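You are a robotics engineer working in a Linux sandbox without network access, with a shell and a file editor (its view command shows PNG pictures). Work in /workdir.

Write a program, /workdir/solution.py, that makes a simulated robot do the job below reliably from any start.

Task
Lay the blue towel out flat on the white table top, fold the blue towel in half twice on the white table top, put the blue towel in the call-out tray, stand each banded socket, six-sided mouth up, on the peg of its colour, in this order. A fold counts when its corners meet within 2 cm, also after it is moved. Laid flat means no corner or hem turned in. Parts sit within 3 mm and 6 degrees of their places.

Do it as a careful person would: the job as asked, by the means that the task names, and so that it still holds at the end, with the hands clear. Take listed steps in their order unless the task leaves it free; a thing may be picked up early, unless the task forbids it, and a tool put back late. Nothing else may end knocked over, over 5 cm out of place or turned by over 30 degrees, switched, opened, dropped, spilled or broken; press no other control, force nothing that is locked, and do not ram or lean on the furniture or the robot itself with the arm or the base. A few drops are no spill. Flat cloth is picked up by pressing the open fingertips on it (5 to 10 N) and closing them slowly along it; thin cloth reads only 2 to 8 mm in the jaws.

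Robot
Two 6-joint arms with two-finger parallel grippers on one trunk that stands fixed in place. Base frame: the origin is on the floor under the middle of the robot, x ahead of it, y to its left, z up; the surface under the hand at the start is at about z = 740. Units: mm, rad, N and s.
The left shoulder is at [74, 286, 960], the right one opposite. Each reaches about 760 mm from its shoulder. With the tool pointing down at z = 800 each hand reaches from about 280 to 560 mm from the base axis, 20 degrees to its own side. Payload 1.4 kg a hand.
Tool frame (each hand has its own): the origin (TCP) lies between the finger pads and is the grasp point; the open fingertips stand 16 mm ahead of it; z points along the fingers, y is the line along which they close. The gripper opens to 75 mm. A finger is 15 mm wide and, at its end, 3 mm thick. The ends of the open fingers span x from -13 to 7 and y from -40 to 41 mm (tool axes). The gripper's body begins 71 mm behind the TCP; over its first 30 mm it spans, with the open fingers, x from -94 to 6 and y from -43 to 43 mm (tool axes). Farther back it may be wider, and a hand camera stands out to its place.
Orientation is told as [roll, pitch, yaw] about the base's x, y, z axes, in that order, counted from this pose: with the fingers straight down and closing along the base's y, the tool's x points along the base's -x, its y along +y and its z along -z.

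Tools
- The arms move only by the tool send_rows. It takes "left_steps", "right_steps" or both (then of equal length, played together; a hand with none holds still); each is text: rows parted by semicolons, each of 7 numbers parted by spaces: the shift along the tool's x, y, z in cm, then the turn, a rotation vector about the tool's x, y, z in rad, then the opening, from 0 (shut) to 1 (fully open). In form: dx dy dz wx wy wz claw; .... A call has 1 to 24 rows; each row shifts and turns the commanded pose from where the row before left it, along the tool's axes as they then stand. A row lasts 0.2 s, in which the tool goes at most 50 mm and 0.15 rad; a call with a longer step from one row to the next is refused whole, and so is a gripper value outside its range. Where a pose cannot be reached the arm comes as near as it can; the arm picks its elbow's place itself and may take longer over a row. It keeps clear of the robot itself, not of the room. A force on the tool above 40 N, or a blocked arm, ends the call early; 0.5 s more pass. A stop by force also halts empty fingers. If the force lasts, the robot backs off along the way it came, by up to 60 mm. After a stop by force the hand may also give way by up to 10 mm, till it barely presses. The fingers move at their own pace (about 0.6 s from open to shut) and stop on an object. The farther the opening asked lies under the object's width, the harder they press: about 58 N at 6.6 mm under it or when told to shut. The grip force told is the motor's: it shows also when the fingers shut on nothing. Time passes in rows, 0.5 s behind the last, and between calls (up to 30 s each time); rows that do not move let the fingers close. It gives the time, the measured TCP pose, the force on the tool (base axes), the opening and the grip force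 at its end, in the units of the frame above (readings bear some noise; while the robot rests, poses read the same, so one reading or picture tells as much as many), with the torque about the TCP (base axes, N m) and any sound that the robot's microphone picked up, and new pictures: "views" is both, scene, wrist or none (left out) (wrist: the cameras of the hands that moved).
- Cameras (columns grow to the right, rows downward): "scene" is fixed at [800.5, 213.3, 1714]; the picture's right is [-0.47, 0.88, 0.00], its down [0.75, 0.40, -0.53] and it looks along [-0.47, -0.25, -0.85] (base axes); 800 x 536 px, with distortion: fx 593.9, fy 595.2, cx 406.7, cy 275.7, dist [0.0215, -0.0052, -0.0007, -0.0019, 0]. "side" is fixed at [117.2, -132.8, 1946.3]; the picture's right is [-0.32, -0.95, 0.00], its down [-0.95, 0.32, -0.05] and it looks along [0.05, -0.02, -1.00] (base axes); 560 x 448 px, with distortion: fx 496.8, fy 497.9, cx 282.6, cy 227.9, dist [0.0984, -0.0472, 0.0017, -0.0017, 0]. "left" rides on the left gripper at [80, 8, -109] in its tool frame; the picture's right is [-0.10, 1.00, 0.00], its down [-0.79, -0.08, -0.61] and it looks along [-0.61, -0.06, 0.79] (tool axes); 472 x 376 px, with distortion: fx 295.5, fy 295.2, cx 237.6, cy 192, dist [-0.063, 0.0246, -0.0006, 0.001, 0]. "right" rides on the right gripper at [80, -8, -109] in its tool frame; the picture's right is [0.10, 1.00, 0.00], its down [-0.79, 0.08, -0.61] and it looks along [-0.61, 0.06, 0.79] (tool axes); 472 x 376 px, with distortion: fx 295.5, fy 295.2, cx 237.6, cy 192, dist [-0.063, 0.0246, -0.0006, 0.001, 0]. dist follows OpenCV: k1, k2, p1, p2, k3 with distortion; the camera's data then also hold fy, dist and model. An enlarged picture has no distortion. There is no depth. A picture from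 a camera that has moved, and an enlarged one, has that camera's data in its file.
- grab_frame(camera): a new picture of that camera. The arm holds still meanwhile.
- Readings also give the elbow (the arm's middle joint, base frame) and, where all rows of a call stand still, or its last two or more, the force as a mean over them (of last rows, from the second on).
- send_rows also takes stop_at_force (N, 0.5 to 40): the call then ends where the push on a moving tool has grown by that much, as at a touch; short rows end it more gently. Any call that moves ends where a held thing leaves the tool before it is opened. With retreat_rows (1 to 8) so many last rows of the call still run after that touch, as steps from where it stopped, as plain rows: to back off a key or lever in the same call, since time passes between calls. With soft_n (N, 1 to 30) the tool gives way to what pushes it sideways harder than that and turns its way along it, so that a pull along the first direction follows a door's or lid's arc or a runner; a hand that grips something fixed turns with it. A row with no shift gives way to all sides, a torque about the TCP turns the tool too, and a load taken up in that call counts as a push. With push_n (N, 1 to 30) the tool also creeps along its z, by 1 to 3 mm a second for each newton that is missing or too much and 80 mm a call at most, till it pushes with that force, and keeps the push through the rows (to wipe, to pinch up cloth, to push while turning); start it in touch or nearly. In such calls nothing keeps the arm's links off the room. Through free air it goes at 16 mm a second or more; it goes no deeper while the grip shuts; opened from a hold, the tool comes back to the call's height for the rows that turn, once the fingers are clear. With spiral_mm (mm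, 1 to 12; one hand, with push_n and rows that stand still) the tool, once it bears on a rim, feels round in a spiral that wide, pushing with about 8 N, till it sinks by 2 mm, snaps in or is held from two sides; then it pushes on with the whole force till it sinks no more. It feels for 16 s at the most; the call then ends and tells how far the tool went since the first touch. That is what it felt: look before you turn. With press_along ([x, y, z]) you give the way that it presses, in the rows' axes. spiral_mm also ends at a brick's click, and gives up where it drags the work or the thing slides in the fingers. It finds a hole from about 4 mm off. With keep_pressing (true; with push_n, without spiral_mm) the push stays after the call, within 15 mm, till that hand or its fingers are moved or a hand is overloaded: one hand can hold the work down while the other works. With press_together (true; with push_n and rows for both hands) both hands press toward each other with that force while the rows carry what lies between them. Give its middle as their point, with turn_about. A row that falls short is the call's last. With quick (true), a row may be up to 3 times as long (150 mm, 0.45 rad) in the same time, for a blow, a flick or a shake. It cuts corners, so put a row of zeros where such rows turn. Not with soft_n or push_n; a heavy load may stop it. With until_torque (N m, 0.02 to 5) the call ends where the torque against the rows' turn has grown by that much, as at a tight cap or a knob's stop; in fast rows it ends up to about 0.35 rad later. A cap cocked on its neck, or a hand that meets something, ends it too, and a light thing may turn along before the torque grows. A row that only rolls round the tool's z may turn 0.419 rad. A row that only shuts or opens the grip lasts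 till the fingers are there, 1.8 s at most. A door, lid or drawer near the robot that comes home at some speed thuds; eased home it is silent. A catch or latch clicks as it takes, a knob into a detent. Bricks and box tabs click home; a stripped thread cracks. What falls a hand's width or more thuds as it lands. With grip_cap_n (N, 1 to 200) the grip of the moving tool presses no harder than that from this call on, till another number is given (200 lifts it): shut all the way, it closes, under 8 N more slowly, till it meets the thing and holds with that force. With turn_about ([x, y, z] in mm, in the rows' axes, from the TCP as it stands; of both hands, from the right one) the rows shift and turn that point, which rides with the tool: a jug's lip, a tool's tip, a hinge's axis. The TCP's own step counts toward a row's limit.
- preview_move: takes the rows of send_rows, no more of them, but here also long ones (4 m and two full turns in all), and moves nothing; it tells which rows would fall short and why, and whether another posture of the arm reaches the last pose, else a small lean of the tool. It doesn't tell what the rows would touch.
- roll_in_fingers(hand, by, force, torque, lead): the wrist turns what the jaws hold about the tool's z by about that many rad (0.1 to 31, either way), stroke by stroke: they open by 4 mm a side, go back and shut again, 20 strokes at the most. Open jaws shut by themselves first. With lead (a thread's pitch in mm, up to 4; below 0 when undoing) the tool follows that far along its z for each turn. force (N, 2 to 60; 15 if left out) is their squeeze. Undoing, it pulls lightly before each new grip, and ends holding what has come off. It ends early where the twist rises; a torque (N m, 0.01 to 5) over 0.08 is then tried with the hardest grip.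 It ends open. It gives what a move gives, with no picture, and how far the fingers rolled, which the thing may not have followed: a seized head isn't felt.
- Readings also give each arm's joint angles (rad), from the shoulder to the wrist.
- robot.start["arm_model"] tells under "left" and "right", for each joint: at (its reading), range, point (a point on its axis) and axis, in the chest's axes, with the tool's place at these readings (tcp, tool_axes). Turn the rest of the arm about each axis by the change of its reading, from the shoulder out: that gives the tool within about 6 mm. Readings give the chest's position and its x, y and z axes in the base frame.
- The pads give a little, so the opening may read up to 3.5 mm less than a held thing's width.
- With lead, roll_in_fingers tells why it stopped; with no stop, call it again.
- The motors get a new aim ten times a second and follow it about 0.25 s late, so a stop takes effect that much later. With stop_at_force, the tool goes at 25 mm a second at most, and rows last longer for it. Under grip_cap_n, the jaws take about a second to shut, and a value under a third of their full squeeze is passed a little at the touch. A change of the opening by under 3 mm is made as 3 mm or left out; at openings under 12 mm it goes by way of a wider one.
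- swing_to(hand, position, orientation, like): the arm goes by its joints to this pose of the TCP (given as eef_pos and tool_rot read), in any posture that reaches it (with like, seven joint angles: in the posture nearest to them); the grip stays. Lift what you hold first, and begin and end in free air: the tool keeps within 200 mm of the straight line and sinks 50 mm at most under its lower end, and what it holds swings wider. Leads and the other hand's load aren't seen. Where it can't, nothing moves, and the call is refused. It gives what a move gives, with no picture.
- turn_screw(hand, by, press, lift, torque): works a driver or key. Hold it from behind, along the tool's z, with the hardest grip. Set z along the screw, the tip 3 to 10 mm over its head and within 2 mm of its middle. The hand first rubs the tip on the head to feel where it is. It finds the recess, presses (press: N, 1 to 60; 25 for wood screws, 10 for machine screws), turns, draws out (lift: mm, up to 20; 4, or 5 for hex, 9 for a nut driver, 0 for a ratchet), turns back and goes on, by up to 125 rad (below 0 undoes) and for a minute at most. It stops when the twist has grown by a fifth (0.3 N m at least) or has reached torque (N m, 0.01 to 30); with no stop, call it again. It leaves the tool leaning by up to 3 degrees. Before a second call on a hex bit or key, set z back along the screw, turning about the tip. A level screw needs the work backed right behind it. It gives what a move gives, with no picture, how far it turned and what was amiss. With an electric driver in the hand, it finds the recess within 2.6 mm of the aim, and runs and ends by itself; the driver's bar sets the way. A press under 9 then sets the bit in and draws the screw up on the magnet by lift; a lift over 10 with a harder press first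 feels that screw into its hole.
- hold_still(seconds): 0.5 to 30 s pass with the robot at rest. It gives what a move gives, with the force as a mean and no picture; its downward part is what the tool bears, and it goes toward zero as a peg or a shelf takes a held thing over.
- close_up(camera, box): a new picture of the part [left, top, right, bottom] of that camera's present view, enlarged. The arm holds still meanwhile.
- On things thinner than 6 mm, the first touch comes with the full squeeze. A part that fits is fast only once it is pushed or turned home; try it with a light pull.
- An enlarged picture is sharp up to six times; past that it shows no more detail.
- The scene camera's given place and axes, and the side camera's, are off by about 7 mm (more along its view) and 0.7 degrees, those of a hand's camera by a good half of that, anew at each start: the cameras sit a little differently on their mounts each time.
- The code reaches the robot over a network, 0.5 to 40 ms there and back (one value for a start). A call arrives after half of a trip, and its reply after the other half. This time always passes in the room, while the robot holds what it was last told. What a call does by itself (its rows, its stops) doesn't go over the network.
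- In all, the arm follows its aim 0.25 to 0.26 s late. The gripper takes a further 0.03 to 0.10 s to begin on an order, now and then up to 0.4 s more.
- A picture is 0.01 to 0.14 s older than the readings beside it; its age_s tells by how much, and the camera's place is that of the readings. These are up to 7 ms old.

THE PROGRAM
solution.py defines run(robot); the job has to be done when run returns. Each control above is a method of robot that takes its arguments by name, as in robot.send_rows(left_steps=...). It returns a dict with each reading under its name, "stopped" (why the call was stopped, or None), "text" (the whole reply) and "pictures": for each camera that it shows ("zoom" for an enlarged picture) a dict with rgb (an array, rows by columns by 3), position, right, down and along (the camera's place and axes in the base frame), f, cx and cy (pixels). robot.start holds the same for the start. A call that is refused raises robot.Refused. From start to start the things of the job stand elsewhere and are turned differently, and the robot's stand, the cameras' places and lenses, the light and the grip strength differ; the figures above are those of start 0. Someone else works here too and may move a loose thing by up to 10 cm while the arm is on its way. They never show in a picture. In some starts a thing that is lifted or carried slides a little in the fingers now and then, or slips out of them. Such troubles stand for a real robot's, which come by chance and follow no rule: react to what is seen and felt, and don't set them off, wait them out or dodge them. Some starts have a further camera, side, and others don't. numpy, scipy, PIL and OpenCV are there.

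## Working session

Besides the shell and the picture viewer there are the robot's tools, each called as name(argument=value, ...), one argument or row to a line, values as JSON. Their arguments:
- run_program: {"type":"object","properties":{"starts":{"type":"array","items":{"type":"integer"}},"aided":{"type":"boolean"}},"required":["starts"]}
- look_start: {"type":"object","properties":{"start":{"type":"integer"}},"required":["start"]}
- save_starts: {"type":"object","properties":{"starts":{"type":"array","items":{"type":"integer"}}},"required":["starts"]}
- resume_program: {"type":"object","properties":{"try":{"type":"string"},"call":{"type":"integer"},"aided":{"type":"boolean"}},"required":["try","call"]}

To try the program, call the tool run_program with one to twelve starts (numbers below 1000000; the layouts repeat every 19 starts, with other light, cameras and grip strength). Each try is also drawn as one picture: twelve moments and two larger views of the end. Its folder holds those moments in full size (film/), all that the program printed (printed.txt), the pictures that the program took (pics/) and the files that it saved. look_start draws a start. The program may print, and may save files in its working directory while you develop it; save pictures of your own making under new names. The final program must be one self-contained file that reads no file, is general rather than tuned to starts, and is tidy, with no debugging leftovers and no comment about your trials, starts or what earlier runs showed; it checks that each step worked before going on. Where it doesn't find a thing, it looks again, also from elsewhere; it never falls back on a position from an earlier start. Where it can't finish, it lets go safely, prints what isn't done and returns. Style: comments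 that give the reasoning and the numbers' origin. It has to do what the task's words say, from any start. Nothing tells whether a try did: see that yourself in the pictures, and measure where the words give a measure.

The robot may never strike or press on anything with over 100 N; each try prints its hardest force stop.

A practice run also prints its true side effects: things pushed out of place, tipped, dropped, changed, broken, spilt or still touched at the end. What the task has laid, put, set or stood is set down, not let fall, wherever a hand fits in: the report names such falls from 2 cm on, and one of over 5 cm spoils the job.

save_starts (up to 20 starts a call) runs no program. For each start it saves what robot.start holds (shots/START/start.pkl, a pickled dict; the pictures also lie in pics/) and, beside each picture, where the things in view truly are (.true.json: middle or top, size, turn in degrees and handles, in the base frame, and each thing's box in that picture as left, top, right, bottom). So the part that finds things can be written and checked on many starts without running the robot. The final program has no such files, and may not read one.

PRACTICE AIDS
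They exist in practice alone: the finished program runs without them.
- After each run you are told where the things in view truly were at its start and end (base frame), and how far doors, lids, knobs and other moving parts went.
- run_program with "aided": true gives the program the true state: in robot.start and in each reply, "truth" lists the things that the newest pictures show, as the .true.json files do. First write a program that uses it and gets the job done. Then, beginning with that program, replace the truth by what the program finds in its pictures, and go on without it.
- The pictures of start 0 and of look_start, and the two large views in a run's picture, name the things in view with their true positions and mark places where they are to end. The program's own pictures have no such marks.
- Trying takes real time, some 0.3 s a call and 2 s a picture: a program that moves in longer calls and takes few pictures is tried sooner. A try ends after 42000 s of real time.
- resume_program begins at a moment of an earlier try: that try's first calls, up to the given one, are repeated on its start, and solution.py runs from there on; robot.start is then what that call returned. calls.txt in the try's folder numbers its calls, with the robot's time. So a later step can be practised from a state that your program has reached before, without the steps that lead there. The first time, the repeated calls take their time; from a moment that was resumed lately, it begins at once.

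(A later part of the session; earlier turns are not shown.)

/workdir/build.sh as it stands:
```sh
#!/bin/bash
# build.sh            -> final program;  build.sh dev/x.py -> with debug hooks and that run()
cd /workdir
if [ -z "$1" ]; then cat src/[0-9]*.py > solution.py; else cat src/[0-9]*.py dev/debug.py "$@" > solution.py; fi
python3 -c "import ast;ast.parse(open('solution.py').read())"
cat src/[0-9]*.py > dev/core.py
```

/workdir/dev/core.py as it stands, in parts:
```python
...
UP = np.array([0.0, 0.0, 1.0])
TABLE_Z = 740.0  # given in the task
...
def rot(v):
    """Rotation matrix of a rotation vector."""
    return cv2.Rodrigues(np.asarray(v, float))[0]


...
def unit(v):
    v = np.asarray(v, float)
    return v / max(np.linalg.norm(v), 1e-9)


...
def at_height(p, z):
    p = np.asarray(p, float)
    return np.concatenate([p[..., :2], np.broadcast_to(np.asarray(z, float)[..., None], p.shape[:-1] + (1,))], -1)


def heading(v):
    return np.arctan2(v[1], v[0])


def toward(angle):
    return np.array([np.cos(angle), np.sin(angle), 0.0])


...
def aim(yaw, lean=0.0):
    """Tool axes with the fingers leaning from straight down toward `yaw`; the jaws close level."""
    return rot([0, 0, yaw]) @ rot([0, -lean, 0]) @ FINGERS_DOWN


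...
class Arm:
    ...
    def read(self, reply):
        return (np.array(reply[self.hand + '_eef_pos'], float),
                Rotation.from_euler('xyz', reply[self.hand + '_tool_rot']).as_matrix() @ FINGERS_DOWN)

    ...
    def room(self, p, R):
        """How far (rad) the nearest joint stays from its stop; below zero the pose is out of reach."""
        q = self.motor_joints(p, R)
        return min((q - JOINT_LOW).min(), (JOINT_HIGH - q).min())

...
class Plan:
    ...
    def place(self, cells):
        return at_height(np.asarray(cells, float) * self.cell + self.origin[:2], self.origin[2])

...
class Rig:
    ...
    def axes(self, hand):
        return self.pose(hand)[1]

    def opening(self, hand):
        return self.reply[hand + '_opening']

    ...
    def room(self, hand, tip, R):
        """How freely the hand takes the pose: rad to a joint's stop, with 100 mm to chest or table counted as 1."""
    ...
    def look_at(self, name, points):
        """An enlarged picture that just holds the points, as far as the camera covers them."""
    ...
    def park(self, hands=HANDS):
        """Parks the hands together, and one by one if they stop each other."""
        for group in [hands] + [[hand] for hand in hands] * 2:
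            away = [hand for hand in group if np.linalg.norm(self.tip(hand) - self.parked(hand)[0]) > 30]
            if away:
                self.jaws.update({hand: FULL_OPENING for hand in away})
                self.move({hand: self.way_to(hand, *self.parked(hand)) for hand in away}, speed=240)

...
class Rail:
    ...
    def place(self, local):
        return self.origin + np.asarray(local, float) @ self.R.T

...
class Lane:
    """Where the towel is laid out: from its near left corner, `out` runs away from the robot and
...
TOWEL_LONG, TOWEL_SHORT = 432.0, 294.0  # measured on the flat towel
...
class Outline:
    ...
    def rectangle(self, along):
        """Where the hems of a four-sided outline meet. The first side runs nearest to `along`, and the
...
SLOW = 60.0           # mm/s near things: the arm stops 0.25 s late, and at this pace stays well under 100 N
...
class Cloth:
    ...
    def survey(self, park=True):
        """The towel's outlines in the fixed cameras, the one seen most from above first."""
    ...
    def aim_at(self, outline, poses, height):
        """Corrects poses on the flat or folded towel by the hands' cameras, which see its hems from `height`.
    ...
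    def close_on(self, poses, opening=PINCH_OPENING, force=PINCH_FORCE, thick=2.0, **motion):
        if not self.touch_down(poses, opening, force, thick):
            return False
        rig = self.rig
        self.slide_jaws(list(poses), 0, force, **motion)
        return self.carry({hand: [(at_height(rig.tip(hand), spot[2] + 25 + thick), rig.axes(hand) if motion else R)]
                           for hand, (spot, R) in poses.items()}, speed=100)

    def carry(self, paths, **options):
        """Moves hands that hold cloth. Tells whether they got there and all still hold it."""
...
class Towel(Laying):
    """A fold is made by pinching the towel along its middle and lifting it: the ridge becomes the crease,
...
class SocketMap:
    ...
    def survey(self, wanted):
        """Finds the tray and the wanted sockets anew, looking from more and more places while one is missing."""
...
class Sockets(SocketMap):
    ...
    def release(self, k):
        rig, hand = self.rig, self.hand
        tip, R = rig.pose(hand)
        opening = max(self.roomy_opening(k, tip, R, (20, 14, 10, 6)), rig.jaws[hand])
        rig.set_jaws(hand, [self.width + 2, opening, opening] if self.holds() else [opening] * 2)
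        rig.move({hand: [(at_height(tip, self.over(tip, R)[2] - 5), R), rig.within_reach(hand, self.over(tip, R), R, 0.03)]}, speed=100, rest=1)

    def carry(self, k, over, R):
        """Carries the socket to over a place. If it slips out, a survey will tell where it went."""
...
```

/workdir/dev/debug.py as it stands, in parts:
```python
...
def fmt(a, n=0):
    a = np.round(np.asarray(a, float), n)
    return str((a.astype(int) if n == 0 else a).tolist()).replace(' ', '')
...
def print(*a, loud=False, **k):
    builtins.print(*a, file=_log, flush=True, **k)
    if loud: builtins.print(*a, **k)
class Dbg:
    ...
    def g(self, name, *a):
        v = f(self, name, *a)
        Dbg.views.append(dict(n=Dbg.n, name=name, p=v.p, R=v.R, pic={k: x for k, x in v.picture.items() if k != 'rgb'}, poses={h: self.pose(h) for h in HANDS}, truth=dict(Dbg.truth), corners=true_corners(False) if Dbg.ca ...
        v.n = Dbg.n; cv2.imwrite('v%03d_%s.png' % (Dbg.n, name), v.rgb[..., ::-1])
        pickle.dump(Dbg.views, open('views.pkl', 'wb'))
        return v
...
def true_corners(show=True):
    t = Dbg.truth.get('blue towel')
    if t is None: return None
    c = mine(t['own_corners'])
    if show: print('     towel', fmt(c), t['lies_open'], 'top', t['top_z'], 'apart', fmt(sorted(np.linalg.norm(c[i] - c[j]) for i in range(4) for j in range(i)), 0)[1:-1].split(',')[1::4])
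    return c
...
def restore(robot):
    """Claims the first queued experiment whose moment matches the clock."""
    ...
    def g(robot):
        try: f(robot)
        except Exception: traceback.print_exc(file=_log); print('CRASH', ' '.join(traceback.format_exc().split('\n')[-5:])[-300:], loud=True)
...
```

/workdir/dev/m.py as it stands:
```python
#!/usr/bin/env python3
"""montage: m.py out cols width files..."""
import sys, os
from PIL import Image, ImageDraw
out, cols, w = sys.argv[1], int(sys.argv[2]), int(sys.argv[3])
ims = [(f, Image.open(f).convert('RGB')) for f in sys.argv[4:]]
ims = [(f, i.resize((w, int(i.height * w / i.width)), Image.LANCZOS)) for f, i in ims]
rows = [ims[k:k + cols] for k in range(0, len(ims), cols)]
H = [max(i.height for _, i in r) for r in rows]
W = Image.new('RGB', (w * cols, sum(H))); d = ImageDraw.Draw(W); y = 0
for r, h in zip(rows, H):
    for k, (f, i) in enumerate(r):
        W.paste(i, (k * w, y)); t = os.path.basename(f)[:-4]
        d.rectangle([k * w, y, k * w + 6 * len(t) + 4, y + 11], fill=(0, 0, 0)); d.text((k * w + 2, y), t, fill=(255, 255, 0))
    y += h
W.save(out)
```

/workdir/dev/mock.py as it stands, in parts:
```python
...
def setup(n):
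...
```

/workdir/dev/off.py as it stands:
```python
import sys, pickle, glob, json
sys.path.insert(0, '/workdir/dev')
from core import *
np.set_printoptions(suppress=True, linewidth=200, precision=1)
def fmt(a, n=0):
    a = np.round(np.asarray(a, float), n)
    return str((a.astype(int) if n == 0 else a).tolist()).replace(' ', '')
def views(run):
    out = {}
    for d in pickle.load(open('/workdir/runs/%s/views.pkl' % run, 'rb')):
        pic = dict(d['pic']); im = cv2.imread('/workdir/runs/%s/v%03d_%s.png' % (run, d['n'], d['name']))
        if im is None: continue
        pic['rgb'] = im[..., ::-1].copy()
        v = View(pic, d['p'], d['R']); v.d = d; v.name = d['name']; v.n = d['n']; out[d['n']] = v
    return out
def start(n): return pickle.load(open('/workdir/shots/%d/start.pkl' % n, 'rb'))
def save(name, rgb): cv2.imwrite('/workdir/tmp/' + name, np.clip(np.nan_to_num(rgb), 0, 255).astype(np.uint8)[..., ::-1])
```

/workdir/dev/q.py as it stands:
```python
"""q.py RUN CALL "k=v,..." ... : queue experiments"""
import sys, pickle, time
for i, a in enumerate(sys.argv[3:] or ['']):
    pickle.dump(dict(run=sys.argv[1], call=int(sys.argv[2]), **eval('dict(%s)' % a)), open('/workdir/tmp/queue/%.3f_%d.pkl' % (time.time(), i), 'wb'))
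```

```bash
cd /workdir; cat src/50_outline.py; ls runs/079_start7 | head -30; cat dev/crop.py
```

```text
# ----------------------------------------------------------------------------------------------
# The towel's outline on the table
# ----------------------------------------------------------------------------------------------

TOWEL_LONG, TOWEL_SHORT = 432.0, 294.0  # measured on the flat towel
TOWEL_DIAGONAL = np.hypot(TOWEL_LONG, TOWEL_SHORT)
TOWEL_AREA = TOWEL_LONG * TOWEL_SHORT
CLOTH_Z = TABLE_Z + 2.0


def balanced(view, blur):
    """The picture's logarithm, without the colour cast that its grey parts show."""
    light = np.log(cv2.GaussianBlur(view.rgb.astype(np.float32), (0, 0), blur) + 6)
    cast = light - light[..., 2:]
    grey = (np.abs(cast) < [0.35, 0.2, 1]).all(-1) & (light[..., 1] > np.log(50))
    return light - np.median(cast[grey], 0) if grey.any() else light


def blueness(view):
    """About 0.5 on the towel, 0.25 in its sheen and 0 on the table."""
    r, g, b = np.moveaxis(balanced(view, 0.7), -1, 0)
    return np.minimum(0.55 * (b - r), 1.2 * (b - g))


class Corner:
    """A point that juts out of the outline. `trust` tells how much it looks like a true corner."""

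    def __init__(self, point, sides, trust):
        self.point, self.sides, self.trust = point, sides, trust


class Outline:
    """The blue patch nearest to a place, as one view shows it on the table."""

    def __init__(self, view, near, half, tray, least_area=8000.0):
        self.view = view
        self.plan = Plan(at_height(near, CLOTH_Z), half, 1.0)
        points = self.plan.points()
        values = view.sample(points, blueness(view))
        blue = cv2.morphologyEx(np.uint8((np.nan_to_num(values) > 0.17) & ~tray(points)), cv2.MORPH_OPEN, np.ones((3, 3), np.uint8))
        patches = [c[:, 0] for c in cv2.findContours(blue, cv2.RETR_EXTERNAL, cv2.CHAIN_APPROX_NONE)[0]
                   if cv2.contourArea(c) > least_area]
        self.found = bool(patches)
        if not self.found:
            return
        patch = min(patches, key=lambda c: dist(self.plan.place(c), near).min())
        self.mask = cv2.fillPoly(np.zeros_like(blue), [patch], 1)
        self.depths = cv2.distanceTransform(np.pad(self.mask, 1), cv2.DIST_L2, 5)[1:-1, 1:-1]
        self.area = float(self.mask.sum())
        rim = self.plan.place(patch)
        length = np.r_[0, np.cumsum(dist(rim, np.roll(rim, -1, 0)))]
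        closed = np.vstack([rim, rim[:1]])
        self.rim = np.stack([np.interp(np.arange(0, length[-1], 1.05), length, c) for c in closed.T], 1)  # about 1 mm apart
        self.middle = self.plan.place(np.argwhere(self.mask).mean(0)[::-1])

    def depth(self, points):
        """How far inside the outline the points lie."""
        cells = self.plan.cells(points)
        return ndimage.map_coordinates(self.depths, [cells[..., 1], cells[..., 0]], order=1)

    def extreme(self, direction):
        return self.rim[(self.rim @ direction).argmax()]

    def corners(self):
        """A true corner is a sharp right angle between straight hems; the end of a fold seldom is."""
        rim = ndimage.gaussian_filter1d(self.rim, 1.0, axis=0, mode='wrap')
        before, after = np.roll(rim, 22, 0) - rim, np.roll(rim, -22, 0) - rim
        angle = np.arccos(np.clip((before * after).sum(1) / np.linalg.norm(before, axis=1) / np.linalg.norm(after, axis=1), -1, 1))
        tips = np.flatnonzero((angle == ndimage.minimum_filter1d(angle, 35, mode='wrap')) & (angle < 2.5)
                              & (self.depth(rim + (before + after) / 3) > 0.5))
        corners = []
        for tip in tips:
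            lines = [rim[(tip + way * np.arange(5, 36)) % len(rim)] for way in (-1, 1)]
            sides = [unit(line[-8:].mean(0) - line[:8].mean(0)) for line in lines]
            bow = sum(np.cross(line - line.mean(0), side)[:, 2].std() for line, side in zip(lines, sides))
            along = np.linalg.lstsq(np.stack([sides[0], -sides[1]], 1), lines[1].mean(0) - lines[0].mean(0), rcond=None)[0]
            apex = lines[0].mean(0) + along[0] * sides[0]
            blunt = dist(apex, self.rim).min()
            skew = np.degrees(np.arcsin(np.clip(sides[0] @ sides[1], -1, 1)))
            trust = 1 / (1 + (skew / 14) ** 2 + (bow / 1.5) ** 2 + (blunt / 4) ** 2)
            corners.append(Corner(apex if blunt < 4 else rim[tip], sides, trust))
        return corners

    def hem_evidence(self, corner, held):
        """The share of the way from a corner to a held one along which a hem can be followed.

        A hem shows as the outline, or as a thin dark line where it lies on cloth; under cloth it does not show.
        """
        way = unit(at_height(held - corner, 0))
        along, across = np.arange(0, dist(held, corner) - 110), np.arange(-60.0, 61)  # the grip crumples the rest
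        points = corner + along[:, None, None] * way + across[:, None] * np.cross(UP, way)
        light = np.log(10 + np.nan_to_num(self.view.sample(points))[..., 2])
        line = ndimage.gaussian_filter(light, (2.5, 1.5), order=(0, 2))
        depth = self.depth(points)
        grain = np.median(np.abs(line[depth > 5])) + 1e-6 if (depth > 5).any() else 1.0
        shown = np.where(depth > 5, np.clip(line / grain / 3 - 0.7, 0, 1), depth > 0)
        best = np.where(np.abs(across) < 8, 0.0, -np.inf)
        for row in shown[:len(shown) // 4 * 4].reshape(-1, 4, len(across)).mean(1):  # the path may veer by 2 mm in 4
            best = row + ndimage.grey_dilation(best, structure=-0.12 * np.abs(np.arange(-2, 3)))
        return best.max() / (len(along) // 4)

    def rectangle(self, along):
        """Where the hems of a four-sided outline meet. The first side runs nearest to `along`, and the
        third corner lies to the left of it."""
        box = at_height(cv2.boxPoints(cv2.minAreaRect(self.rim[:, :2].astype(np.float32))), CLOTH_Z)
        if np.cross(box[1] - box[0], box[2] - box[1])[2] < 0:
            box = box[::-1]
        box = np.roll(box, -np.argmax([unit(b - a) @ along for a, b in zip(box, np.roll(box, -1, 0))]), 0)
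        corners = []
        for k, corner in enumerate(box):
            ways = unit(box[k - 1] - corner), unit(box[(k + 1) % 4] - corner)
            u, v = ((self.rim - corner) @ way for way in ways)
            hems = u[(v > 20) & (v < 75) & (u < v)], v[(u > 20) & (u < 75) & (v < u)]
            corners.append(corner + sum(way * (np.median(hem) if len(hem) else 0) for way, hem in zip(ways, hems)))
        return np.array(corners)

    def pinch_spot(self, near, R, opening, inset, free):
        """The spot nearest to a point where both fingertips stand `inset` inside the cloth, or None."""
        spots = Plan(at_height(near, CLOTH_Z), 100, 2.0).points().reshape(-1, 3)
        half = R[:, 1] * (opening + 3) / 2  # a fingertip is 3 mm thick and 15 wide
        wide = np.cross(R[:, 1], UP) * 7.5
        spots = spots[np.minimum.reduce([self.depth(spots + k * half + j * wide) for k in (-1, 0, 1) for j in (-1, 1)]) >= inset]
        behind = -R[:, 2] * 35 / -R[2, 2]  # where the fingers pass the height of a socket
        spots = spots[np.all([free(spots + k * half + j * behind) for k in (-1, 1) for j in (0, 1)], 0)]
        return spots[dist(spots, near).argmin()] if len(spots) else None

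    def as_seen(self, spot, view, clear):
        """Where a hand's camera shows a spot of this outline, or None if the towel has been moved."""
        rim = ndimage.gaussian_filter1d(self.rim, 3.0, axis=0, mode='wrap')
        normals = np.cross(np.roll(rim, -4, 0) - np.roll(rim, 4, 0), UP)[::4]
        rim, normals = rim[::4], normals / np.linalg.norm(normals, axis=1, keepdims=True)
        normals *= np.sign(np.mean(self.depth(rim - 4 * normals) - self.depth(rim + 4 * normals)))
        across = np.arange(-20, 20.1, 0.5)
        lines = rim[:, None] + normals[:, None] * across[:, None]
        shown = clear(lines).all(1) & (dist(rim, view.p) < 2 * (view.p[2] - CLOTH_Z))  # flatter sights are too unsure
        if shown.sum() < 20:
            return None
        rim, normals = rim[shown], normals[shown]
        profiles = np.nan_to_num(view.sample(lines[shown], blueness(view)))
        offset, fall = peak_of(-ndimage.gaussian_filter1d(profiles, 2.0, order=1, axis=1), across)
        found, nadir = rim + normals * offset[:, None], at_height(view.p, CLOTH_Z)
        spread = np.array([8.0, 8.0, 0.02, 0.025])  # shift, turn, and scale from an error in the camera's height

        def misfit(x):
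            placed = spot + (rim - spot) @ rot([0, 0, x[2]]).T + [x[0], x[1], 0]
            return np.r_[((nadir + (placed - nadir) * (1 + x[3]) - found) * normals).sum(1) * (fall > 0.01) / 2, x / spread]

        fit = least_squares(misfit, np.zeros(4), loss='soft_l1', x_scale=spread)
        agree = (np.abs(fit.fun[:-4]) < 2) & (fall > 0.01)
        print('as_seen', fmt(fit.x, 3), len(agree), '%.2f' % agree.mean())
        return spot + [fit.x[0], fit.x[1], 0] if agree.mean() > 0.6 else None


def lowest_point(views, held, clear_of_fingers):
    """The lowest point of the cloth that hangs from `held`, carved from a hand camera's views, or None.

    A single view gives no depth; the cloth is then taken to hang straight under the hand.
    """
    cell = 3.0
    points = Plan(at_height(held, 0), 135, cell).points() + np.arange(held[2] - 545, held[2] - 110, cell)[:, None, None, None] * UP
    cloth, seen = np.ones(points.shape[:-1], bool), 0
    for view in views:
        # The tip is often pale with sheen. So is a window, but not in the same place from all sides.
        blue = view.sample(points, cv2.dilate(np.float32(blueness(view) > 0.11), np.ones((5, 5), np.uint8)))
        clear = clear_of_fingers(view, points)
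        cloth &= ~clear | (blue > 0.5)
        seen = seen + clear
    if len(views) == 1:
        cloth &= np.abs((points - held) @ unit(at_height(held - views[0].p, 0))) < 6
    parts, count = ndimage.label(cloth & (seen >= min(len(views), 3)), np.ones((3, 3, 3)))
    if not count:
        return None
    sizes = np.bincount(parts.ravel())
    towel = points[(parts > 0) & (sizes[parts] > 0.1 * sizes[1:].max())]
    bottom = towel[:, 2].min()
    tip = towel[towel[:, 2].argmin()]
    return at_height(towel[(towel[:, 2] < bottom + 20) & (dist(towel, tip) < 25)].mean(0), bottom + cell)
calls.txt
film
film.png
log.txt
pics
printed.txt
solution.py
state.pkl
v176_scene.png
v177_side.png
v180_right.png
v187_scene.png
v189_scene.png
v191_scene.png
v193_scene.png
v197_scene.png
views.pkl
"""crop.py cols RUN... : SNAP pictures cropped to the towel -> tmp/a.png"""
import sys, glob, re, os, cv2, numpy as np
tiles = []; W = int(os.environ.get('W', 320))
for r in sys.argv[2:]:
    d = sorted(glob.glob('/workdir/runs/%s*' % r), key=len)[0]
    for l in open(d + '/log.txt'):
        if l.startswith('SNAP') and re.search(os.environ.get('PAT', '.'), l):
            f = glob.glob('%s/v%03d_*.png' % (d, int(l.split()[2])))[0]; im = cv2.imread(f)
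            b, g, rr = np.moveaxis(im.astype(float) + 8, -1, 0); m = cv2.morphologyEx(np.uint8((b > 1.5 * rr) & (b > 1.2 * g)), cv2.MORPH_OPEN, np.ones((9, 9)))
            n, lab, st, _ = cv2.connectedComponentsWithStats(m); k = [i for i in range(1, n) if st[i, 4] > 0.2 * st[1:, 4].max()]
            ys, xs = np.nonzero(np.isin(lab, k)); c = np.array([xs.min() + xs.max(), ys.min() + ys.max()]) / 2; h = max(np.ptp(xs), np.ptp(ys)) / 2 + 25; s = W / 2 / h
            t = cv2.warpAffine(cv2.GaussianBlur(im, (0, 0), max(0.4 / s, 0.1)), np.array([[s, 0, W / 2 - s * c[0]], [0, s, W / 2 - s * c[1]]]), (W, W), flags=cv2.INTER_CUBIC)
            cv2.putText(t, '%s %s' % (r, l.split()[1]), (3, 15), 0, .5, (0, 255, 255)); tiles.append(t)
c = int(sys.argv[1])
while len(tiles) % c: tiles.append(tiles[0] * 0)
cv2.imwrite('/workdir/tmp/a.png', np.vstack([np.hstack(tiles[i:i + c]) for i in range(0, len(tiles), c)]))
```

```bash
cd /workdir
cd dev; W=300 python3 crop.py 5 079; python3 - <<'EOF'
import json,glob
t=[t for t in json.load(open(glob.glob('/workdir/shots/7/pics/*scene.true.json')[0]))['things'] if 'towel' in t['name']][0]; print(t)
EOF
cat ../runs/079_start7/printed.txt | cut -c1-200
```

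```text
{'name': 'blue towel', 'centre': [397.0, -260.0, 768.0], 'corners': [[273.0, -213.0, 744.0], [251.0, -316.0, 741.0], [492.0, -269.0, 759.0], [517.0, -193.0, 741.0]], 'top_z': 832.0, 'own_corners': [[517.0, -193.0, 741.0], [432.0, -250.0, 741.0], [251.0, -316.0, 741.0], [350.0, -186.0, 741.0]], 'lies_open': 0.2, 'box': [311, 199, 416, 290]}
EXP {'run': '065_start7', 'call': 175, 'at': 0.5}
SNAP scooped 187 max 438 [[7,-4,1],[14,1,3],[444,-24,12],[439,-27,1]] hand [403,-74,24] o2.9
SNAP apex 189 max 288 [[7,-4,1],[14,1,3],[255,-25,146],[266,-51,117]] hand [215,-72,167] o2.9
SNAP over 191 max 45 [[7,-4,1],[13,1,3],[13,-3,39],[24,-22,38]] hand [20,-72,43] o2.6
SNAP down 193 max 54 [[6,-4,1],[12,1,3],[43,-14,39],[38,-32,26]] hand [27,-74,16] o2.6
SNAP end 197 max 50 [[-6,-1,1],[2,4,3],[35,-5,29],[25,-25,18]] hand [23,-284,208] o74.5
```

View /workdir/tmp/a.png

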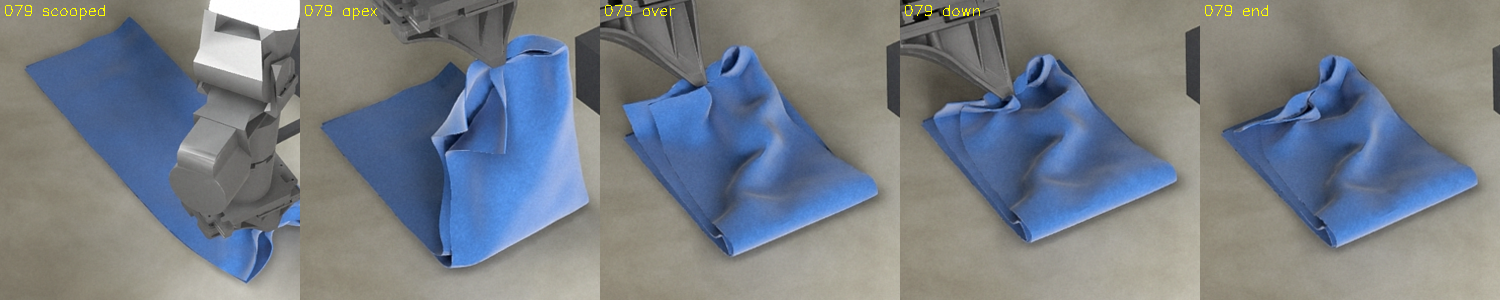

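```bash
cd /workdir/dev; cat > t50.py <<'EOF'
from mock import *
robot, rig, shop = setup(7)
def bar(out, lean, roll):
    """fingers lean toward out; roll 0 = level jaws"""
    return aim(heading(out), lean) @ rot([0, 0, roll])
for hd in (0, -0.35):
  out = toward(hd); fwd = np.cross(out, UP)
  print('across heading', hd)
  for x in (305, 345, 385, 425):
    row = []
    for s, z, roll in ((-190, 25, -1.57), (-130, 80, -1.0), (0, 175, 0), (130, 90, 1.0), (190, 15, 1.57)):
        for sg in (1, -1):
            tip = np.array([x, -380, 740.]) + s * fwd + z * UP
            ok = [l for l in np.arange(0, 1.6, 0.1) if rig.room('right', tip, bar(out, l, sg * roll)) > 0.04]
            row.append('%.1f-%.1f' % (min(ok), max(ok)) if ok else '   -   ')
    print(x, ' '.join(row[::2]), '|', ' '.join(row[1::2]))
for r in (-1.57, 0, 1.57): print(r, fmt(bar(toward(0), 0.8, r)[:, 0], 2))
for n in (0, 2, 7, 5):
    robot, rig, shop = setup(n); l = Lane(shop.rail, shop.edge, shop.sockets.values()); print(n, fmt(l.origin), '%.2f' % heading(l.out), l.depth)
EOF
python3 t50.py
```

```text
across heading 0
305 0.0-0.7 0.0-0.8 0.0-0.9 0.0-1.0 0.0-1.2 | 0.0-0.6 0.0-0.7 0.0-0.9 0.0-1.3    -   
345 0.0-0.9 0.0-0.9 0.0-1.2 0.0-1.4 0.0-1.2 | 0.0-0.8 0.0-0.8 0.0-1.2 0.0-1.3    -   
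385 0.0-1.0 0.0-1.1 0.0-1.3 0.0-1.4 0.0-1.2 | 0.0-0.9 0.0-1.0 0.0-1.3 0.0-1.3    -   
425 0.0-1.1 0.0-1.2 0.0-1.4 0.0-1.4 0.0-1.2 | 0.0-1.0 0.0-1.1 0.0-1.4 0.0-1.3 1.2-1.2
across heading -0.35
305 0.0-1.0 0.0-1.2 0.0-1.0 0.0-0.7 0.0-0.7 |    -    0.0-0.9 0.0-1.0 0.0-0.9    -   
345 0.0-1.1 0.0-1.3 0.0-1.2 0.0-1.2 0.0-1.2 |    -    0.0-1.2 0.0-1.2 0.0-1.0 0.0-0.2
385 0.0-1.2 0.0-1.3 0.0-1.3 0.0-1.2 0.0-1.2 | 1.2-1.2 0.0-1.2 0.0-1.3 0.0-1.1 0.0-0.8
425 0.0-1.0 0.0-1.3 0.0-1.4 0.0-1.2 0.0-1.2 | 1.1-1.2 0.0-1.2 0.0-1.4 0.0-1.2 0.0-1.0
-1.57 [-0.0,-1.0,-0.0]
0 [-0.7,0.0,-0.72]
1.57 [-0.0,1.0,-0.0]
0 [205,-170,742] 0.10 414.0
2 [205,0,742] 0.00 414.0
7 [195,-180,742] -0.10 364.0
5 [195,-250,742] 0.00 324.0
```

```bash
cd /workdir/dev; cat > p39.py <<'EOF'
# classic fold 2: scoop under the crease next to the left hem, roll it over to the right end
def rel(t, what, A, origin):
    t.rig.look_at('scene', [origin + np.array([s, o, z]) @ A for s in (-400, 60) for o in (-200, 40) for z in (0, 150)])
    c = true_corners(False); D = np.linalg.norm(c[:, None] - c, axis=-1)
    print('SNAP', what, Dbg.n, 'max %.0f' % D.max(), fmt((c - origin) @ A.T), 'hand', fmt(A @ (t.rig.tip('right') - origin)), 'o%.1f' % t.rig.opening('right'), loud=True)
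@guarded
def run(robot):
    rig, shop, q = restore(robot); g = q.get
    t = Towel(shop); t.middle = shop.lane.place(100, TOWEL_LONG / 2)
    outline = t.survey()[0]; box = outline.rectangle(shop.lane.side)
    fwd = unit(box[1] + box[2] - box[0] - box[3]); out = np.cross(UP, fwd); A = np.array([fwd, out, UP])
    O, deep, aside = g('o', 75.0), g('deep', 62.0), g('aside', 28.0)
    origin = at_height(box[2], TABLE_Z)
    print('box', fmt((box - origin) @ A.T), loud=True)
    def bar(lean, roll): return aim(heading(out), lean) @ rot([0, 0, roll])
    spot = box[0] + aside * fwd + (deep - O / 2) * out
    tilt = lambda o: g('t', 3.0) / max(o, 11.5)
    grip = t.aim_at(outline, {'right': (spot, bar(tilt(O), -np.pi / 2))}, 120)
    shift = at_height(grip['right'][0] - spot, 0)
    t.close_on(grip, O, g('f', 7.0), 4.0, motion=lambda a, b: np.r_[g('k', 0.5) * (a - b) * out, (tilt(b) - tilt(a)) * np.cross(out, UP)])
    rel(t, 'scooped', A, origin)
    a, b = at_height(box[0] + aside * fwd + deep * out + shift, TABLE_Z), at_height(box[1] - aside * fwd + deep * out + shift, TABLE_Z)
    for name, way in g('way', [('up', [(0.03, 0, 50, .7, -1.35), (0.17, 5, 115, .8, -.85)]), ('apex', [(0.5, 15, 170, 1.0, 0)]),
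                               ('over', [(0.8, 15, 115, 1.1, 1.0), (0.98, 12, 60, 1.15, 1.57)]), ('down', [(1.0, 0, 14, 1.1, 1.57)])]):
        poses = []
        for s, o, z, lean, roll in way:
            tip = a + s * (b - a) + o * out + z * UP
            lean = next(l for l in np.arange(lean, -0.1, -0.05) if rig.room('right', tip, bar(l, roll)) > 0.04)
            poses.append((tip, bar(lean, roll))); print('lean %.2f' % lean)
        t.carry({'right': poses}, speed=g('v', 100), rest=2); rel(t, name, A, origin)
    R = rig.axes('right')
    rig.jaws['right'] = 20.0
    rig.shift('right', 8 * R[:, 1] * np.sign(R[2, 1]), rest=2)
    rig.shift('right', np.array(g('draw', (50, -10, 3))) @ A, speed=SLOW); rig.shift('right', 60 * UP); rig.park()
    rel(t, 'end', A, origin)
EOF
cd ..; ./build.sh dev/p39.py; cd dev; rm -f ../tmp/queue/*.pkl; python3 q.py 065_start7 175 "k=0.5"; python3 q.py 078_start10 230 "k=0.5"
```

```text
(no output)
```

resume_program(
  try="065_start7",
  call=175,
  aided=true,
)

```text
start 7: the program ran to its end; ended at 378 s after 26 calls; force stops 0; side effects: none; picture: runs/084_start7/film.png
truly, at the start (base frame, mm): blue towel middle [397.0, -260.0, 768.0], its own corners [[517.0, -193.0, 741.0], [432.0, -250.0, 741.0], [251.0, -316.0, 741.0], [350.0, -186.0, 741.0]], 20% lying open; white table top top [304.0, -474.0, 740.0], turned 45.0 degrees; call-out tray top [678.0, -70.0, 744.0], turned -135.0 degrees; red banded socket middle [430.0, 8.0, 755.0], turned -157.0 degrees; blue banded socket middle [424.0, -40.0, 755.0], turned -175.0 degrees; green banded socket middle [297.0, -60.0, 755.0], turned 97.0 degrees; yellow banded socket middle [515.0, 65.0, 755.0], turned 95.0 degrees; purple banded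 socket middle [566.0, 163.0, 755.0], turned -68.0 degrees; orange banded socket middle [576.0, 218.0, 755.0], turned 37.0 degrees; white banded socket middle [487.0, 116.0, 755.0], turned -174.0 degrees; black banded socket middle [262.0, -85.0, 755.0], turned -33.0 degrees; pink banded socket middle [656.0, 210.0, 755.0], turned -67.0 degrees
truly, at the end (base frame, mm): blue towel middle [267.0, -497.0, 748.0], its own corners [[320.0, -604.0, 741.0], [326.0, -597.0, 743.0], [254.0, -554.0, 743.0], [290.0, -554.0, 743.0]], 26% lying open; white table top top [304.0, -474.0, 740.0], turned 45.0 degrees; call-out tray top [678.0, -70.0, 744.0], turned -135.0 degrees; red banded socket middle [430.0, 8.0, 755.0], turned -157.0 degrees; blue banded socket middle [424.0, -40.0, 755.0], turned -175.0 degrees; green banded socket middle [297.0, -60.0, 755.0], turned 97.0 degrees; yellow banded socket middle [515.0, 65.0, 755.0], turned 95.0 degrees; purple banded socket middle [566.0, 163.0, 755.0], turned -68.0 degrees; orange banded socket middle [576.0, 218.0, 755.0], turned 37.0 degrees; white banded socket middle [487.0, 116.0, 755.0], turned -174.0 degrees; black banded socket middle [262.0, -85.0, 755.0], turned -33.0 degrees; pink banded socket middle [656.0, 210.0, 755.0], turned -67.0 degrees; folded orange t-shirt middle [-190.0, -785.0, 769.0], turned -134.0 degrees; folded orange t-shirt middle [-174.0, -793.0, 749.0], turned -136.0 degrees
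EXP {'run': '065_start7', 'call': 175, 'k': 0.5}
box [[-435,-148,2],[-1,-147,2],[0,0,2],[-436,1,2]]
SNAP scooped 188 max 439 [[-5,-13,1],[-11,-8,3],[-443,0,2],[-437,0,1]] hand [-402,-80,26] o3.8
SNAP up 190 max 395 [[-9,-11,1],[-17,-5,3],[-400,-35,58],[-400,-46,41]] hand [-342,-78,115] o3.8
SNAP apex 192 max 246 [[-9,-11,1],[-17,-5,3],[-206,21,144],[-215,7,112]] hand [-219,-69,168] o3.8
SNAP over 194 max 73 [[-9,-11,1],[-17,-5,3],[-42,-74,4],[-56,-52,3]] hand [-35,-69,59] o3.8
SNAP down 196 max 84 [[-9,-11,1],[-17,-5,3],[-52,-81,3],[-56,-47,3]] hand [-28,-80,16] o3.8
SNAP end 201 max 84 [[-9,-12,1],[-17,-6,3],[-52,-82,3],[-56,-47,3]] hand [-23,-285,213] o75.1
```

resume_program(
  try="078_start10",
  call=230,
  aided=true,
)

```text
start 10: the program ran to its end; ended at 465 s after 26 calls; force stops 0; side effects: none; picture: runs/085_start10/film.png
truly, at the start (base frame, mm): blue towel middle [350.0, -297.0, 763.0], its own corners [[487.0, -258.0, 741.0], [370.0, -281.0, 741.0], [206.0, -329.0, 741.0], [296.0, -232.0, 741.0]], 19% lying open; white table top top [304.0, -474.0, 740.0], turned 45.0 degrees; call-out tray top [678.0, -70.0, 744.0], turned -135.0 degrees; red banded socket middle [410.0, -4.0, 755.0], turned -98.0 degrees; blue banded socket middle [365.0, -23.0, 755.0], turned -93.0 degrees; green banded socket middle [517.0, 54.0, 755.0], turned -172.0 degrees; yellow banded socket middle [438.0, 93.0, 755.0], turned 110.0 degrees; purple banded socket middle [545.0, 158.0, 755.0], turned 43.0 degrees; orange banded socket middle [607.0, 224.0, 755.0], turned -133.0 degrees; white banded socket middle [325.0, -64.0, 755.0], turned -97.0 degrees; black banded socket middle [715.0, 189.0, 755.0], turned -86.0 degrees; pink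 banded socket middle [628.0, 180.0, 755.0], turned -93.0 degrees
truly, at the end (base frame, mm): blue towel middle [319.0, -531.0, 747.0], its own corners [[331.0, -605.0, 744.0], [355.0, -592.0, 743.0], [384.0, -638.0, 741.0], [387.0, -626.0, 744.0]], 27% lying open; white table top top [304.0, -474.0, 740.0], turned 45.0 degrees; call-out tray top [678.0, -70.0, 744.0], turned -135.0 degrees; red banded socket middle [410.0, -4.0, 755.0], turned -98.0 degrees; blue banded socket middle [365.0, -23.0, 755.0], turned -93.0 degrees; green banded socket middle [517.0, 54.0, 755.0], turned -172.0 degrees; yellow banded socket middle [438.0, 93.0, 755.0], turned 110.0 degrees; purple banded socket middle [545.0, 158.0, 755.0], turned 43.0 degrees; orange banded socket middle [607.0, 224.0, 755.0], turned -133.0 degrees; white banded socket middle [325.0, -64.0, 755.0], turned -97.0 degrees; black banded socket middle [715.0, 189.0, 755.0], turned -86.0 degrees; pink banded socket middle [628.0, 180.0, 755.0], turned -93.0 degrees; folded orange t-shirt middle [-190.0, -785.0, 769.0], turned -134.0 degrees; folded orange t-shirt middle [-174.0, -793.0, 749.0], turned -136.0 degrees
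EXP {'run': '078_start10', 'call': 230, 'k': 0.5}
box [[-432,-150,2],[-2,-149,2],[0,0,2],[-438,1,2]]
SNAP scooped 243 max 442 [[-443,-2,3],[-437,-3,1],[-1,-9,1],[-13,-5,4]] hand [-410,-89,28] o8.7
SNAP up 245 max 394 [[-389,-19,57],[-396,-30,48],[-5,-7,1],[-17,-3,4]] hand [-348,-82,116] o4.2
SNAP apex 247 max 294 [[-236,23,140],[-269,7,129],[-5,-7,1],[-17,-3,4]] hand [-224,-71,169] o4.5
SNAP over 249 max 64 [[-40,-60,3],[-53,-34,3],[-5,-7,1],[-17,-3,4]] hand [-41,-78,59] o4.2
SNAP down 251 max 63 [[-40,-59,3],[-52,-36,3],[-5,-7,1],[-17,-3,3]] hand [-38,-85,16] o4.2
SNAP end 256 max 63 [[-39,-59,4],[-52,-35,3],[-5,-7,1],[-17,-3,4]] hand [-94,-335,212] o74.7
```

```bash
cd /workdir/dev; W=280 python3 crop.py 6 084 085
```

```text
(no output)
```

View /workdir/tmp/a.png

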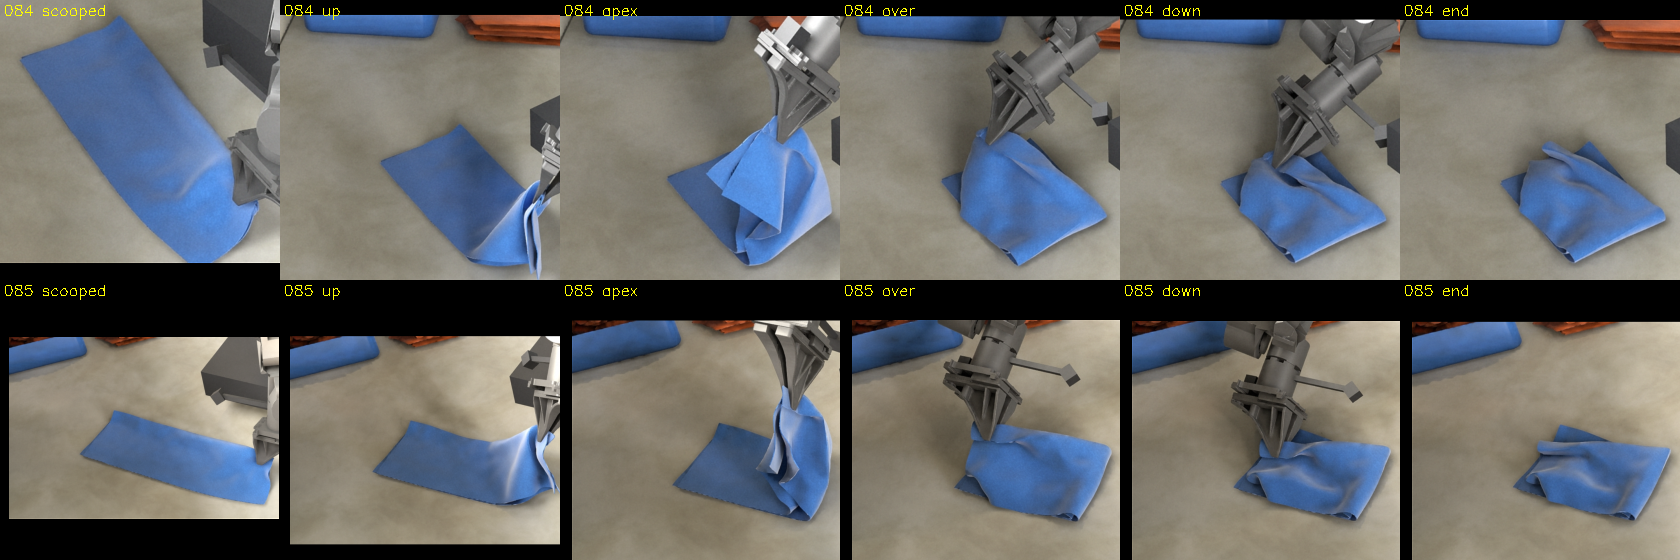

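```bash
cd /workdir
ls runs/084_start7/v* runs/085_start10/v* | tr '\n' ' '; cd dev; python3 m.py ../tmp/a.png 4 400 ../runs/084_start7/v18[01]_right.png ../runs/085_start10/v23[56]_right.png ../runs/084_start7/v176_scene.png ../runs/085_start10/v231_scene.png 2>&1 | tail -3; grep -v lean ../runs/084_start7/log.txt | cut -c1-150 | sed -n 5,22p
```

```text
runs/084_start7/v176_scene.png runs/084_start7/v177_side.png runs/084_start7/v181_right.png runs/084_start7/v188_scene.png runs/084_start7/v190_scene.png runs/084_start7/v192_scene.png runs/084_start7/v194_scene.png runs/084_start7/v196_scene.png runs/084_start7/v201_scene.png runs/084_start7/views.pkl runs/085_start10/v231_scene.png runs/085_start10/v232_side.png runs/085_start10/v236_right.png runs/085_start10/v243_scene.png runs/085_start10/v245_scene.png runs/085_start10/v247_scene.png runs/085_start10/v249_scene.png runs/085_start10/v251_scene.png runs/085_start10/v256_scene.png runs/085_start10/views.pkl   #178 t349 r24 r [246,-229,871] F[-2,-1,1] o75.1 g0 
  #179 t350 r3 r [245,-196,862] F[-2,0,-1] o75.1 g0 
as_seen [2.381,-1.091,-0.001,-0.0] 80 1.00
  #182 t353 r3 r [257,-196,786] F[-1,0,3] o75.1 g0 
  #183 t354 r3 r [254,-198,756] F[0,0,2] o75.1 g0 
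  #184 t354 r1 r [255,-198,748] F[-2,-1,2] o75.1 g0 
  #185 t357 r8 r [254,-198,743] F[2,1,9] o74.8 g0 
  #186 t360 r15 r [294,-207,743] F[-2,1,8] o4.1 g16 
  #187 t361 r2 r [295,-206,766] F[0,0,-2] o3.8 g15 
SNAP scooped 188 max 439 [[-5,-13,1],[-11,-8,3],[-443,0,2],[-437,0,1]] hand [-402,-80,26] o3.8
  #189 t364 r11 r [291,-266,855] F[2,-1,-1] o3.8 g15 
SNAP up 190 max 395 [[-9,-11,1],[-17,-5,3],[-400,-35,58],[-400,-46,41]] hand [-342,-78,115] o3.8
  #191 t366 r9 r [288,-389,908] F[-2,1,-1] o3.8 g15 
SNAP apex 192 max 246 [[-9,-11,1],[-17,-5,3],[-206,21,144],[-215,7,112]] hand [-219,-69,168] o3.8
  #193 t370 r16 r [269,-571,799] F[0,0,2] o3.8 g15 
SNAP over 194 max 73 [[-9,-11,1],[-17,-5,3],[-42,-74,4],[-56,-52,3]] hand [-35,-69,59] o3.8
  #195 t371 r4 r [257,-578,756] F[1,2,2] o3.8 g15 
SNAP down 196 max 84 [[-9,-11,1],[-17,-5,3],[-52,-81,3],[-56,-47,3]] hand [-28,-80,16] o3.8
```

```bash
cd /workdir/dev; python3 m.py ../tmp/a.png 4 400 ../runs/084_start7/v181_right.png ../runs/085_start10/v236_right.png ../runs/084_start7/v176_scene.png ../runs/085_start10/v231_scene.png; cat ../runs/084_start7/calls.txt | tail -3 | cut -c1-200
```

```text
199 374.9 s send_rows
200 377.6 s send_rows
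201 377.7 s close_up
```

View /workdir/tmp/a.png

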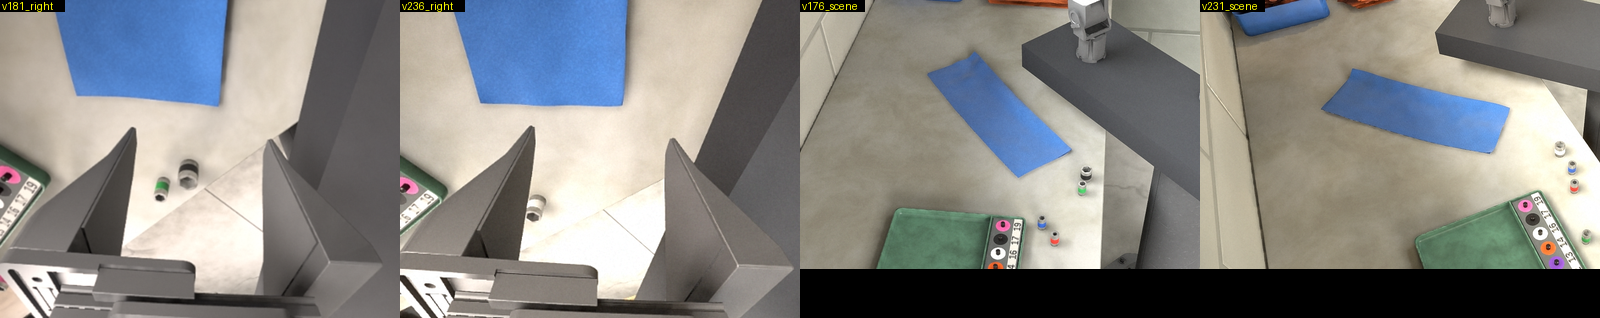

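```bash
cd /workdir/dev; python3 - <<'EOF'
s = open('p39.py').read()
a = s.index("    for name, way in g('way'"); b = s.index("        poses = []")
s = s[:a] + """    def land(k, o, z, lean=1.15): return [('over%d' % k, [(0.85, o * .8, z + 25, lean, 1.1), (0.98, o, z, lean, 1.57)]), ('down%d' % k, [(1.0, o * .55, z * .5, lean, 1.57), (1.0, 0, 12, min(lean, 1.15), 1.57)])]
    ways = [('apex', [(0.03, 0, 50, .7, -1.35), (0.17, 10, 115, .8, -.85), (0.5, 35, 170, 1.0, 0)])]
    for k, p in enumerate(g('lands', [(80, 115)])): ways += land(k, *p)
    for name, way in ways:
""" + s[b:]
open('p39.py', 'w').write(s)
EOF
cd ..; ./build.sh dev/p39.py; cd dev; python3 q.py 065_start7 175 "o=45,deep=30,lands=[(80,115),(50,115,1.45),(110,130)]"; python3 q.py 078_start10 230 "o=55,deep=40,t=5,lands=[(110,130,1.4),(80,115),(50,100,1.45)]"
```

```text
(no output)
```

resume_program(
  try="065_start7",
  call=175,
  aided=true,
)

```text
start 7: the program ran to its end; ended at 383 s after 32 calls; force stops 0; side effects: none; picture: runs/086_start7/film.png
truly, at the start (base frame, mm): blue towel middle [397.0, -260.0, 768.0], its own corners [[517.0, -193.0, 741.0], [432.0, -250.0, 741.0], [251.0, -316.0, 741.0], [350.0, -186.0, 741.0]], 20% lying open; white table top top [304.0, -474.0, 740.0], turned 45.0 degrees; call-out tray top [678.0, -70.0, 744.0], turned -135.0 degrees; red banded socket middle [430.0, 8.0, 755.0], turned -157.0 degrees; blue banded socket middle [424.0, -40.0, 755.0], turned -175.0 degrees; green banded socket middle [297.0, -60.0, 755.0], turned 97.0 degrees; yellow banded socket middle [515.0, 65.0, 755.0], turned 95.0 degrees; purple banded socket middle [566.0, 163.0, 755.0], turned -68.0 degrees; orange banded socket middle [576.0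, 218.0, 755.0], turned 37.0 degrees; white banded socket middle [487.0, 116.0, 755.0], turned -174.0 degrees; black banded socket middle [262.0, -85.0, 755.0], turned -33.0 degrees; pink banded socket middle [656.0, 210.0, 755.0], turned -67.0 degrees
truly, at the end (base frame, mm): blue towel middle [275.0, -508.0, 747.0], its own corners [[322.0, -614.0, 741.0], [328.0, -608.0, 743.0], [300.0, -543.0, 744.0], [312.0, -589.0, 744.0]], 26% lying open; white table top top [304.0, -474.0, 740.0], turned 45.0 degrees; call-out tray top [678.0, -70.0, 744.0], turned -135.0 degrees; red banded socket middle [430.0, 8.0, 755.0], turned -157.0 degrees; blue banded socket middle [424.0, -40.0, 755.0], turned -175.0 degrees; green banded socket middle [297.0, -60.0, 755.0], turned 97.0 degrees; yellow banded socket middle [515.0, 65.0, 755.0], turned 95.0 degrees; purple banded socket middle [566.0, 163.0, 755.0], turned -68.0 degrees; orange banded socket middle [576.0, 218.0, 755.0], turned 37.0 degrees; white banded socket middle [487.0, 116.0, 755.0], turned -174.0 degrees; black banded socket middle [262.0, -85.0, 755.0], turned -33.0 degrees; pink banded socket middle [656.0, 210.0, 755.0], turned -67.0 degrees; folded orange t-shirt middle [-190.0, -785.0, 769.0], turned -134.0 degrees; folded orange t-shirt middle [-174.0, -793.0, 749.0], turned -136.0 degrees
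EXP {'run': '065_start7', 'call': 175, 'o': 45, 'deep': 30, 'lands': [(80, 115), (50, 115, 1.45), (110, 130)]}
box [[-435,-148,2],[-1,-147,2],[0,0,2],[-436,1,2]]
SNAP scooped 188 max 435 [[1,-5,1],[-5,0,3],[-434,11,2],[-429,10,1]] hand [-404,-113,26] o2.3
SNAP apex 190 max 240 [[-1,-4,1],[-7,1,3],[-212,15,78],[-231,2,69]] hand [-217,-80,170] o2.3
SNAP over0 192 max 72 [[-1,-4,1],[-7,1,3],[-44,-61,4],[-33,-23,5]] hand [-38,-33,112] o2.3
SNAP down0 194 max 68 [[0,-5,1],[-7,0,5],[-40,-59,3],[-32,-24,4]] hand [-26,-114,15] o2.3
SNAP over1 196 max 79 [[0,-5,1],[-7,0,3],[-59,-57,4],[-33,-27,4]] hand [-48,-101,56] o2.3
SNAP down1 198 max 77 [[0,-6,1],[-7,0,3],[-54,-60,3],[-32,-29,4]] hand [-29,-113,15] o2.3
SNAP over2 200 max 78 [[0,-6,1],[-7,0,3],[-56,-58,14],[-21,-14,4]] hand [-51,-82,62] o2.3
SNAP down2 202 max 77 [[1,-8,1],[-6,-2,3],[-67,-44,3],[-25,-22,4]] hand [-27,-115,15] o2.3
SNAP end 207 max 74 [[1,-9,1],[-6,-3,3],[-68,-38,4],[-23,-21,4]] hand [-26,-289,212] o74.8
```

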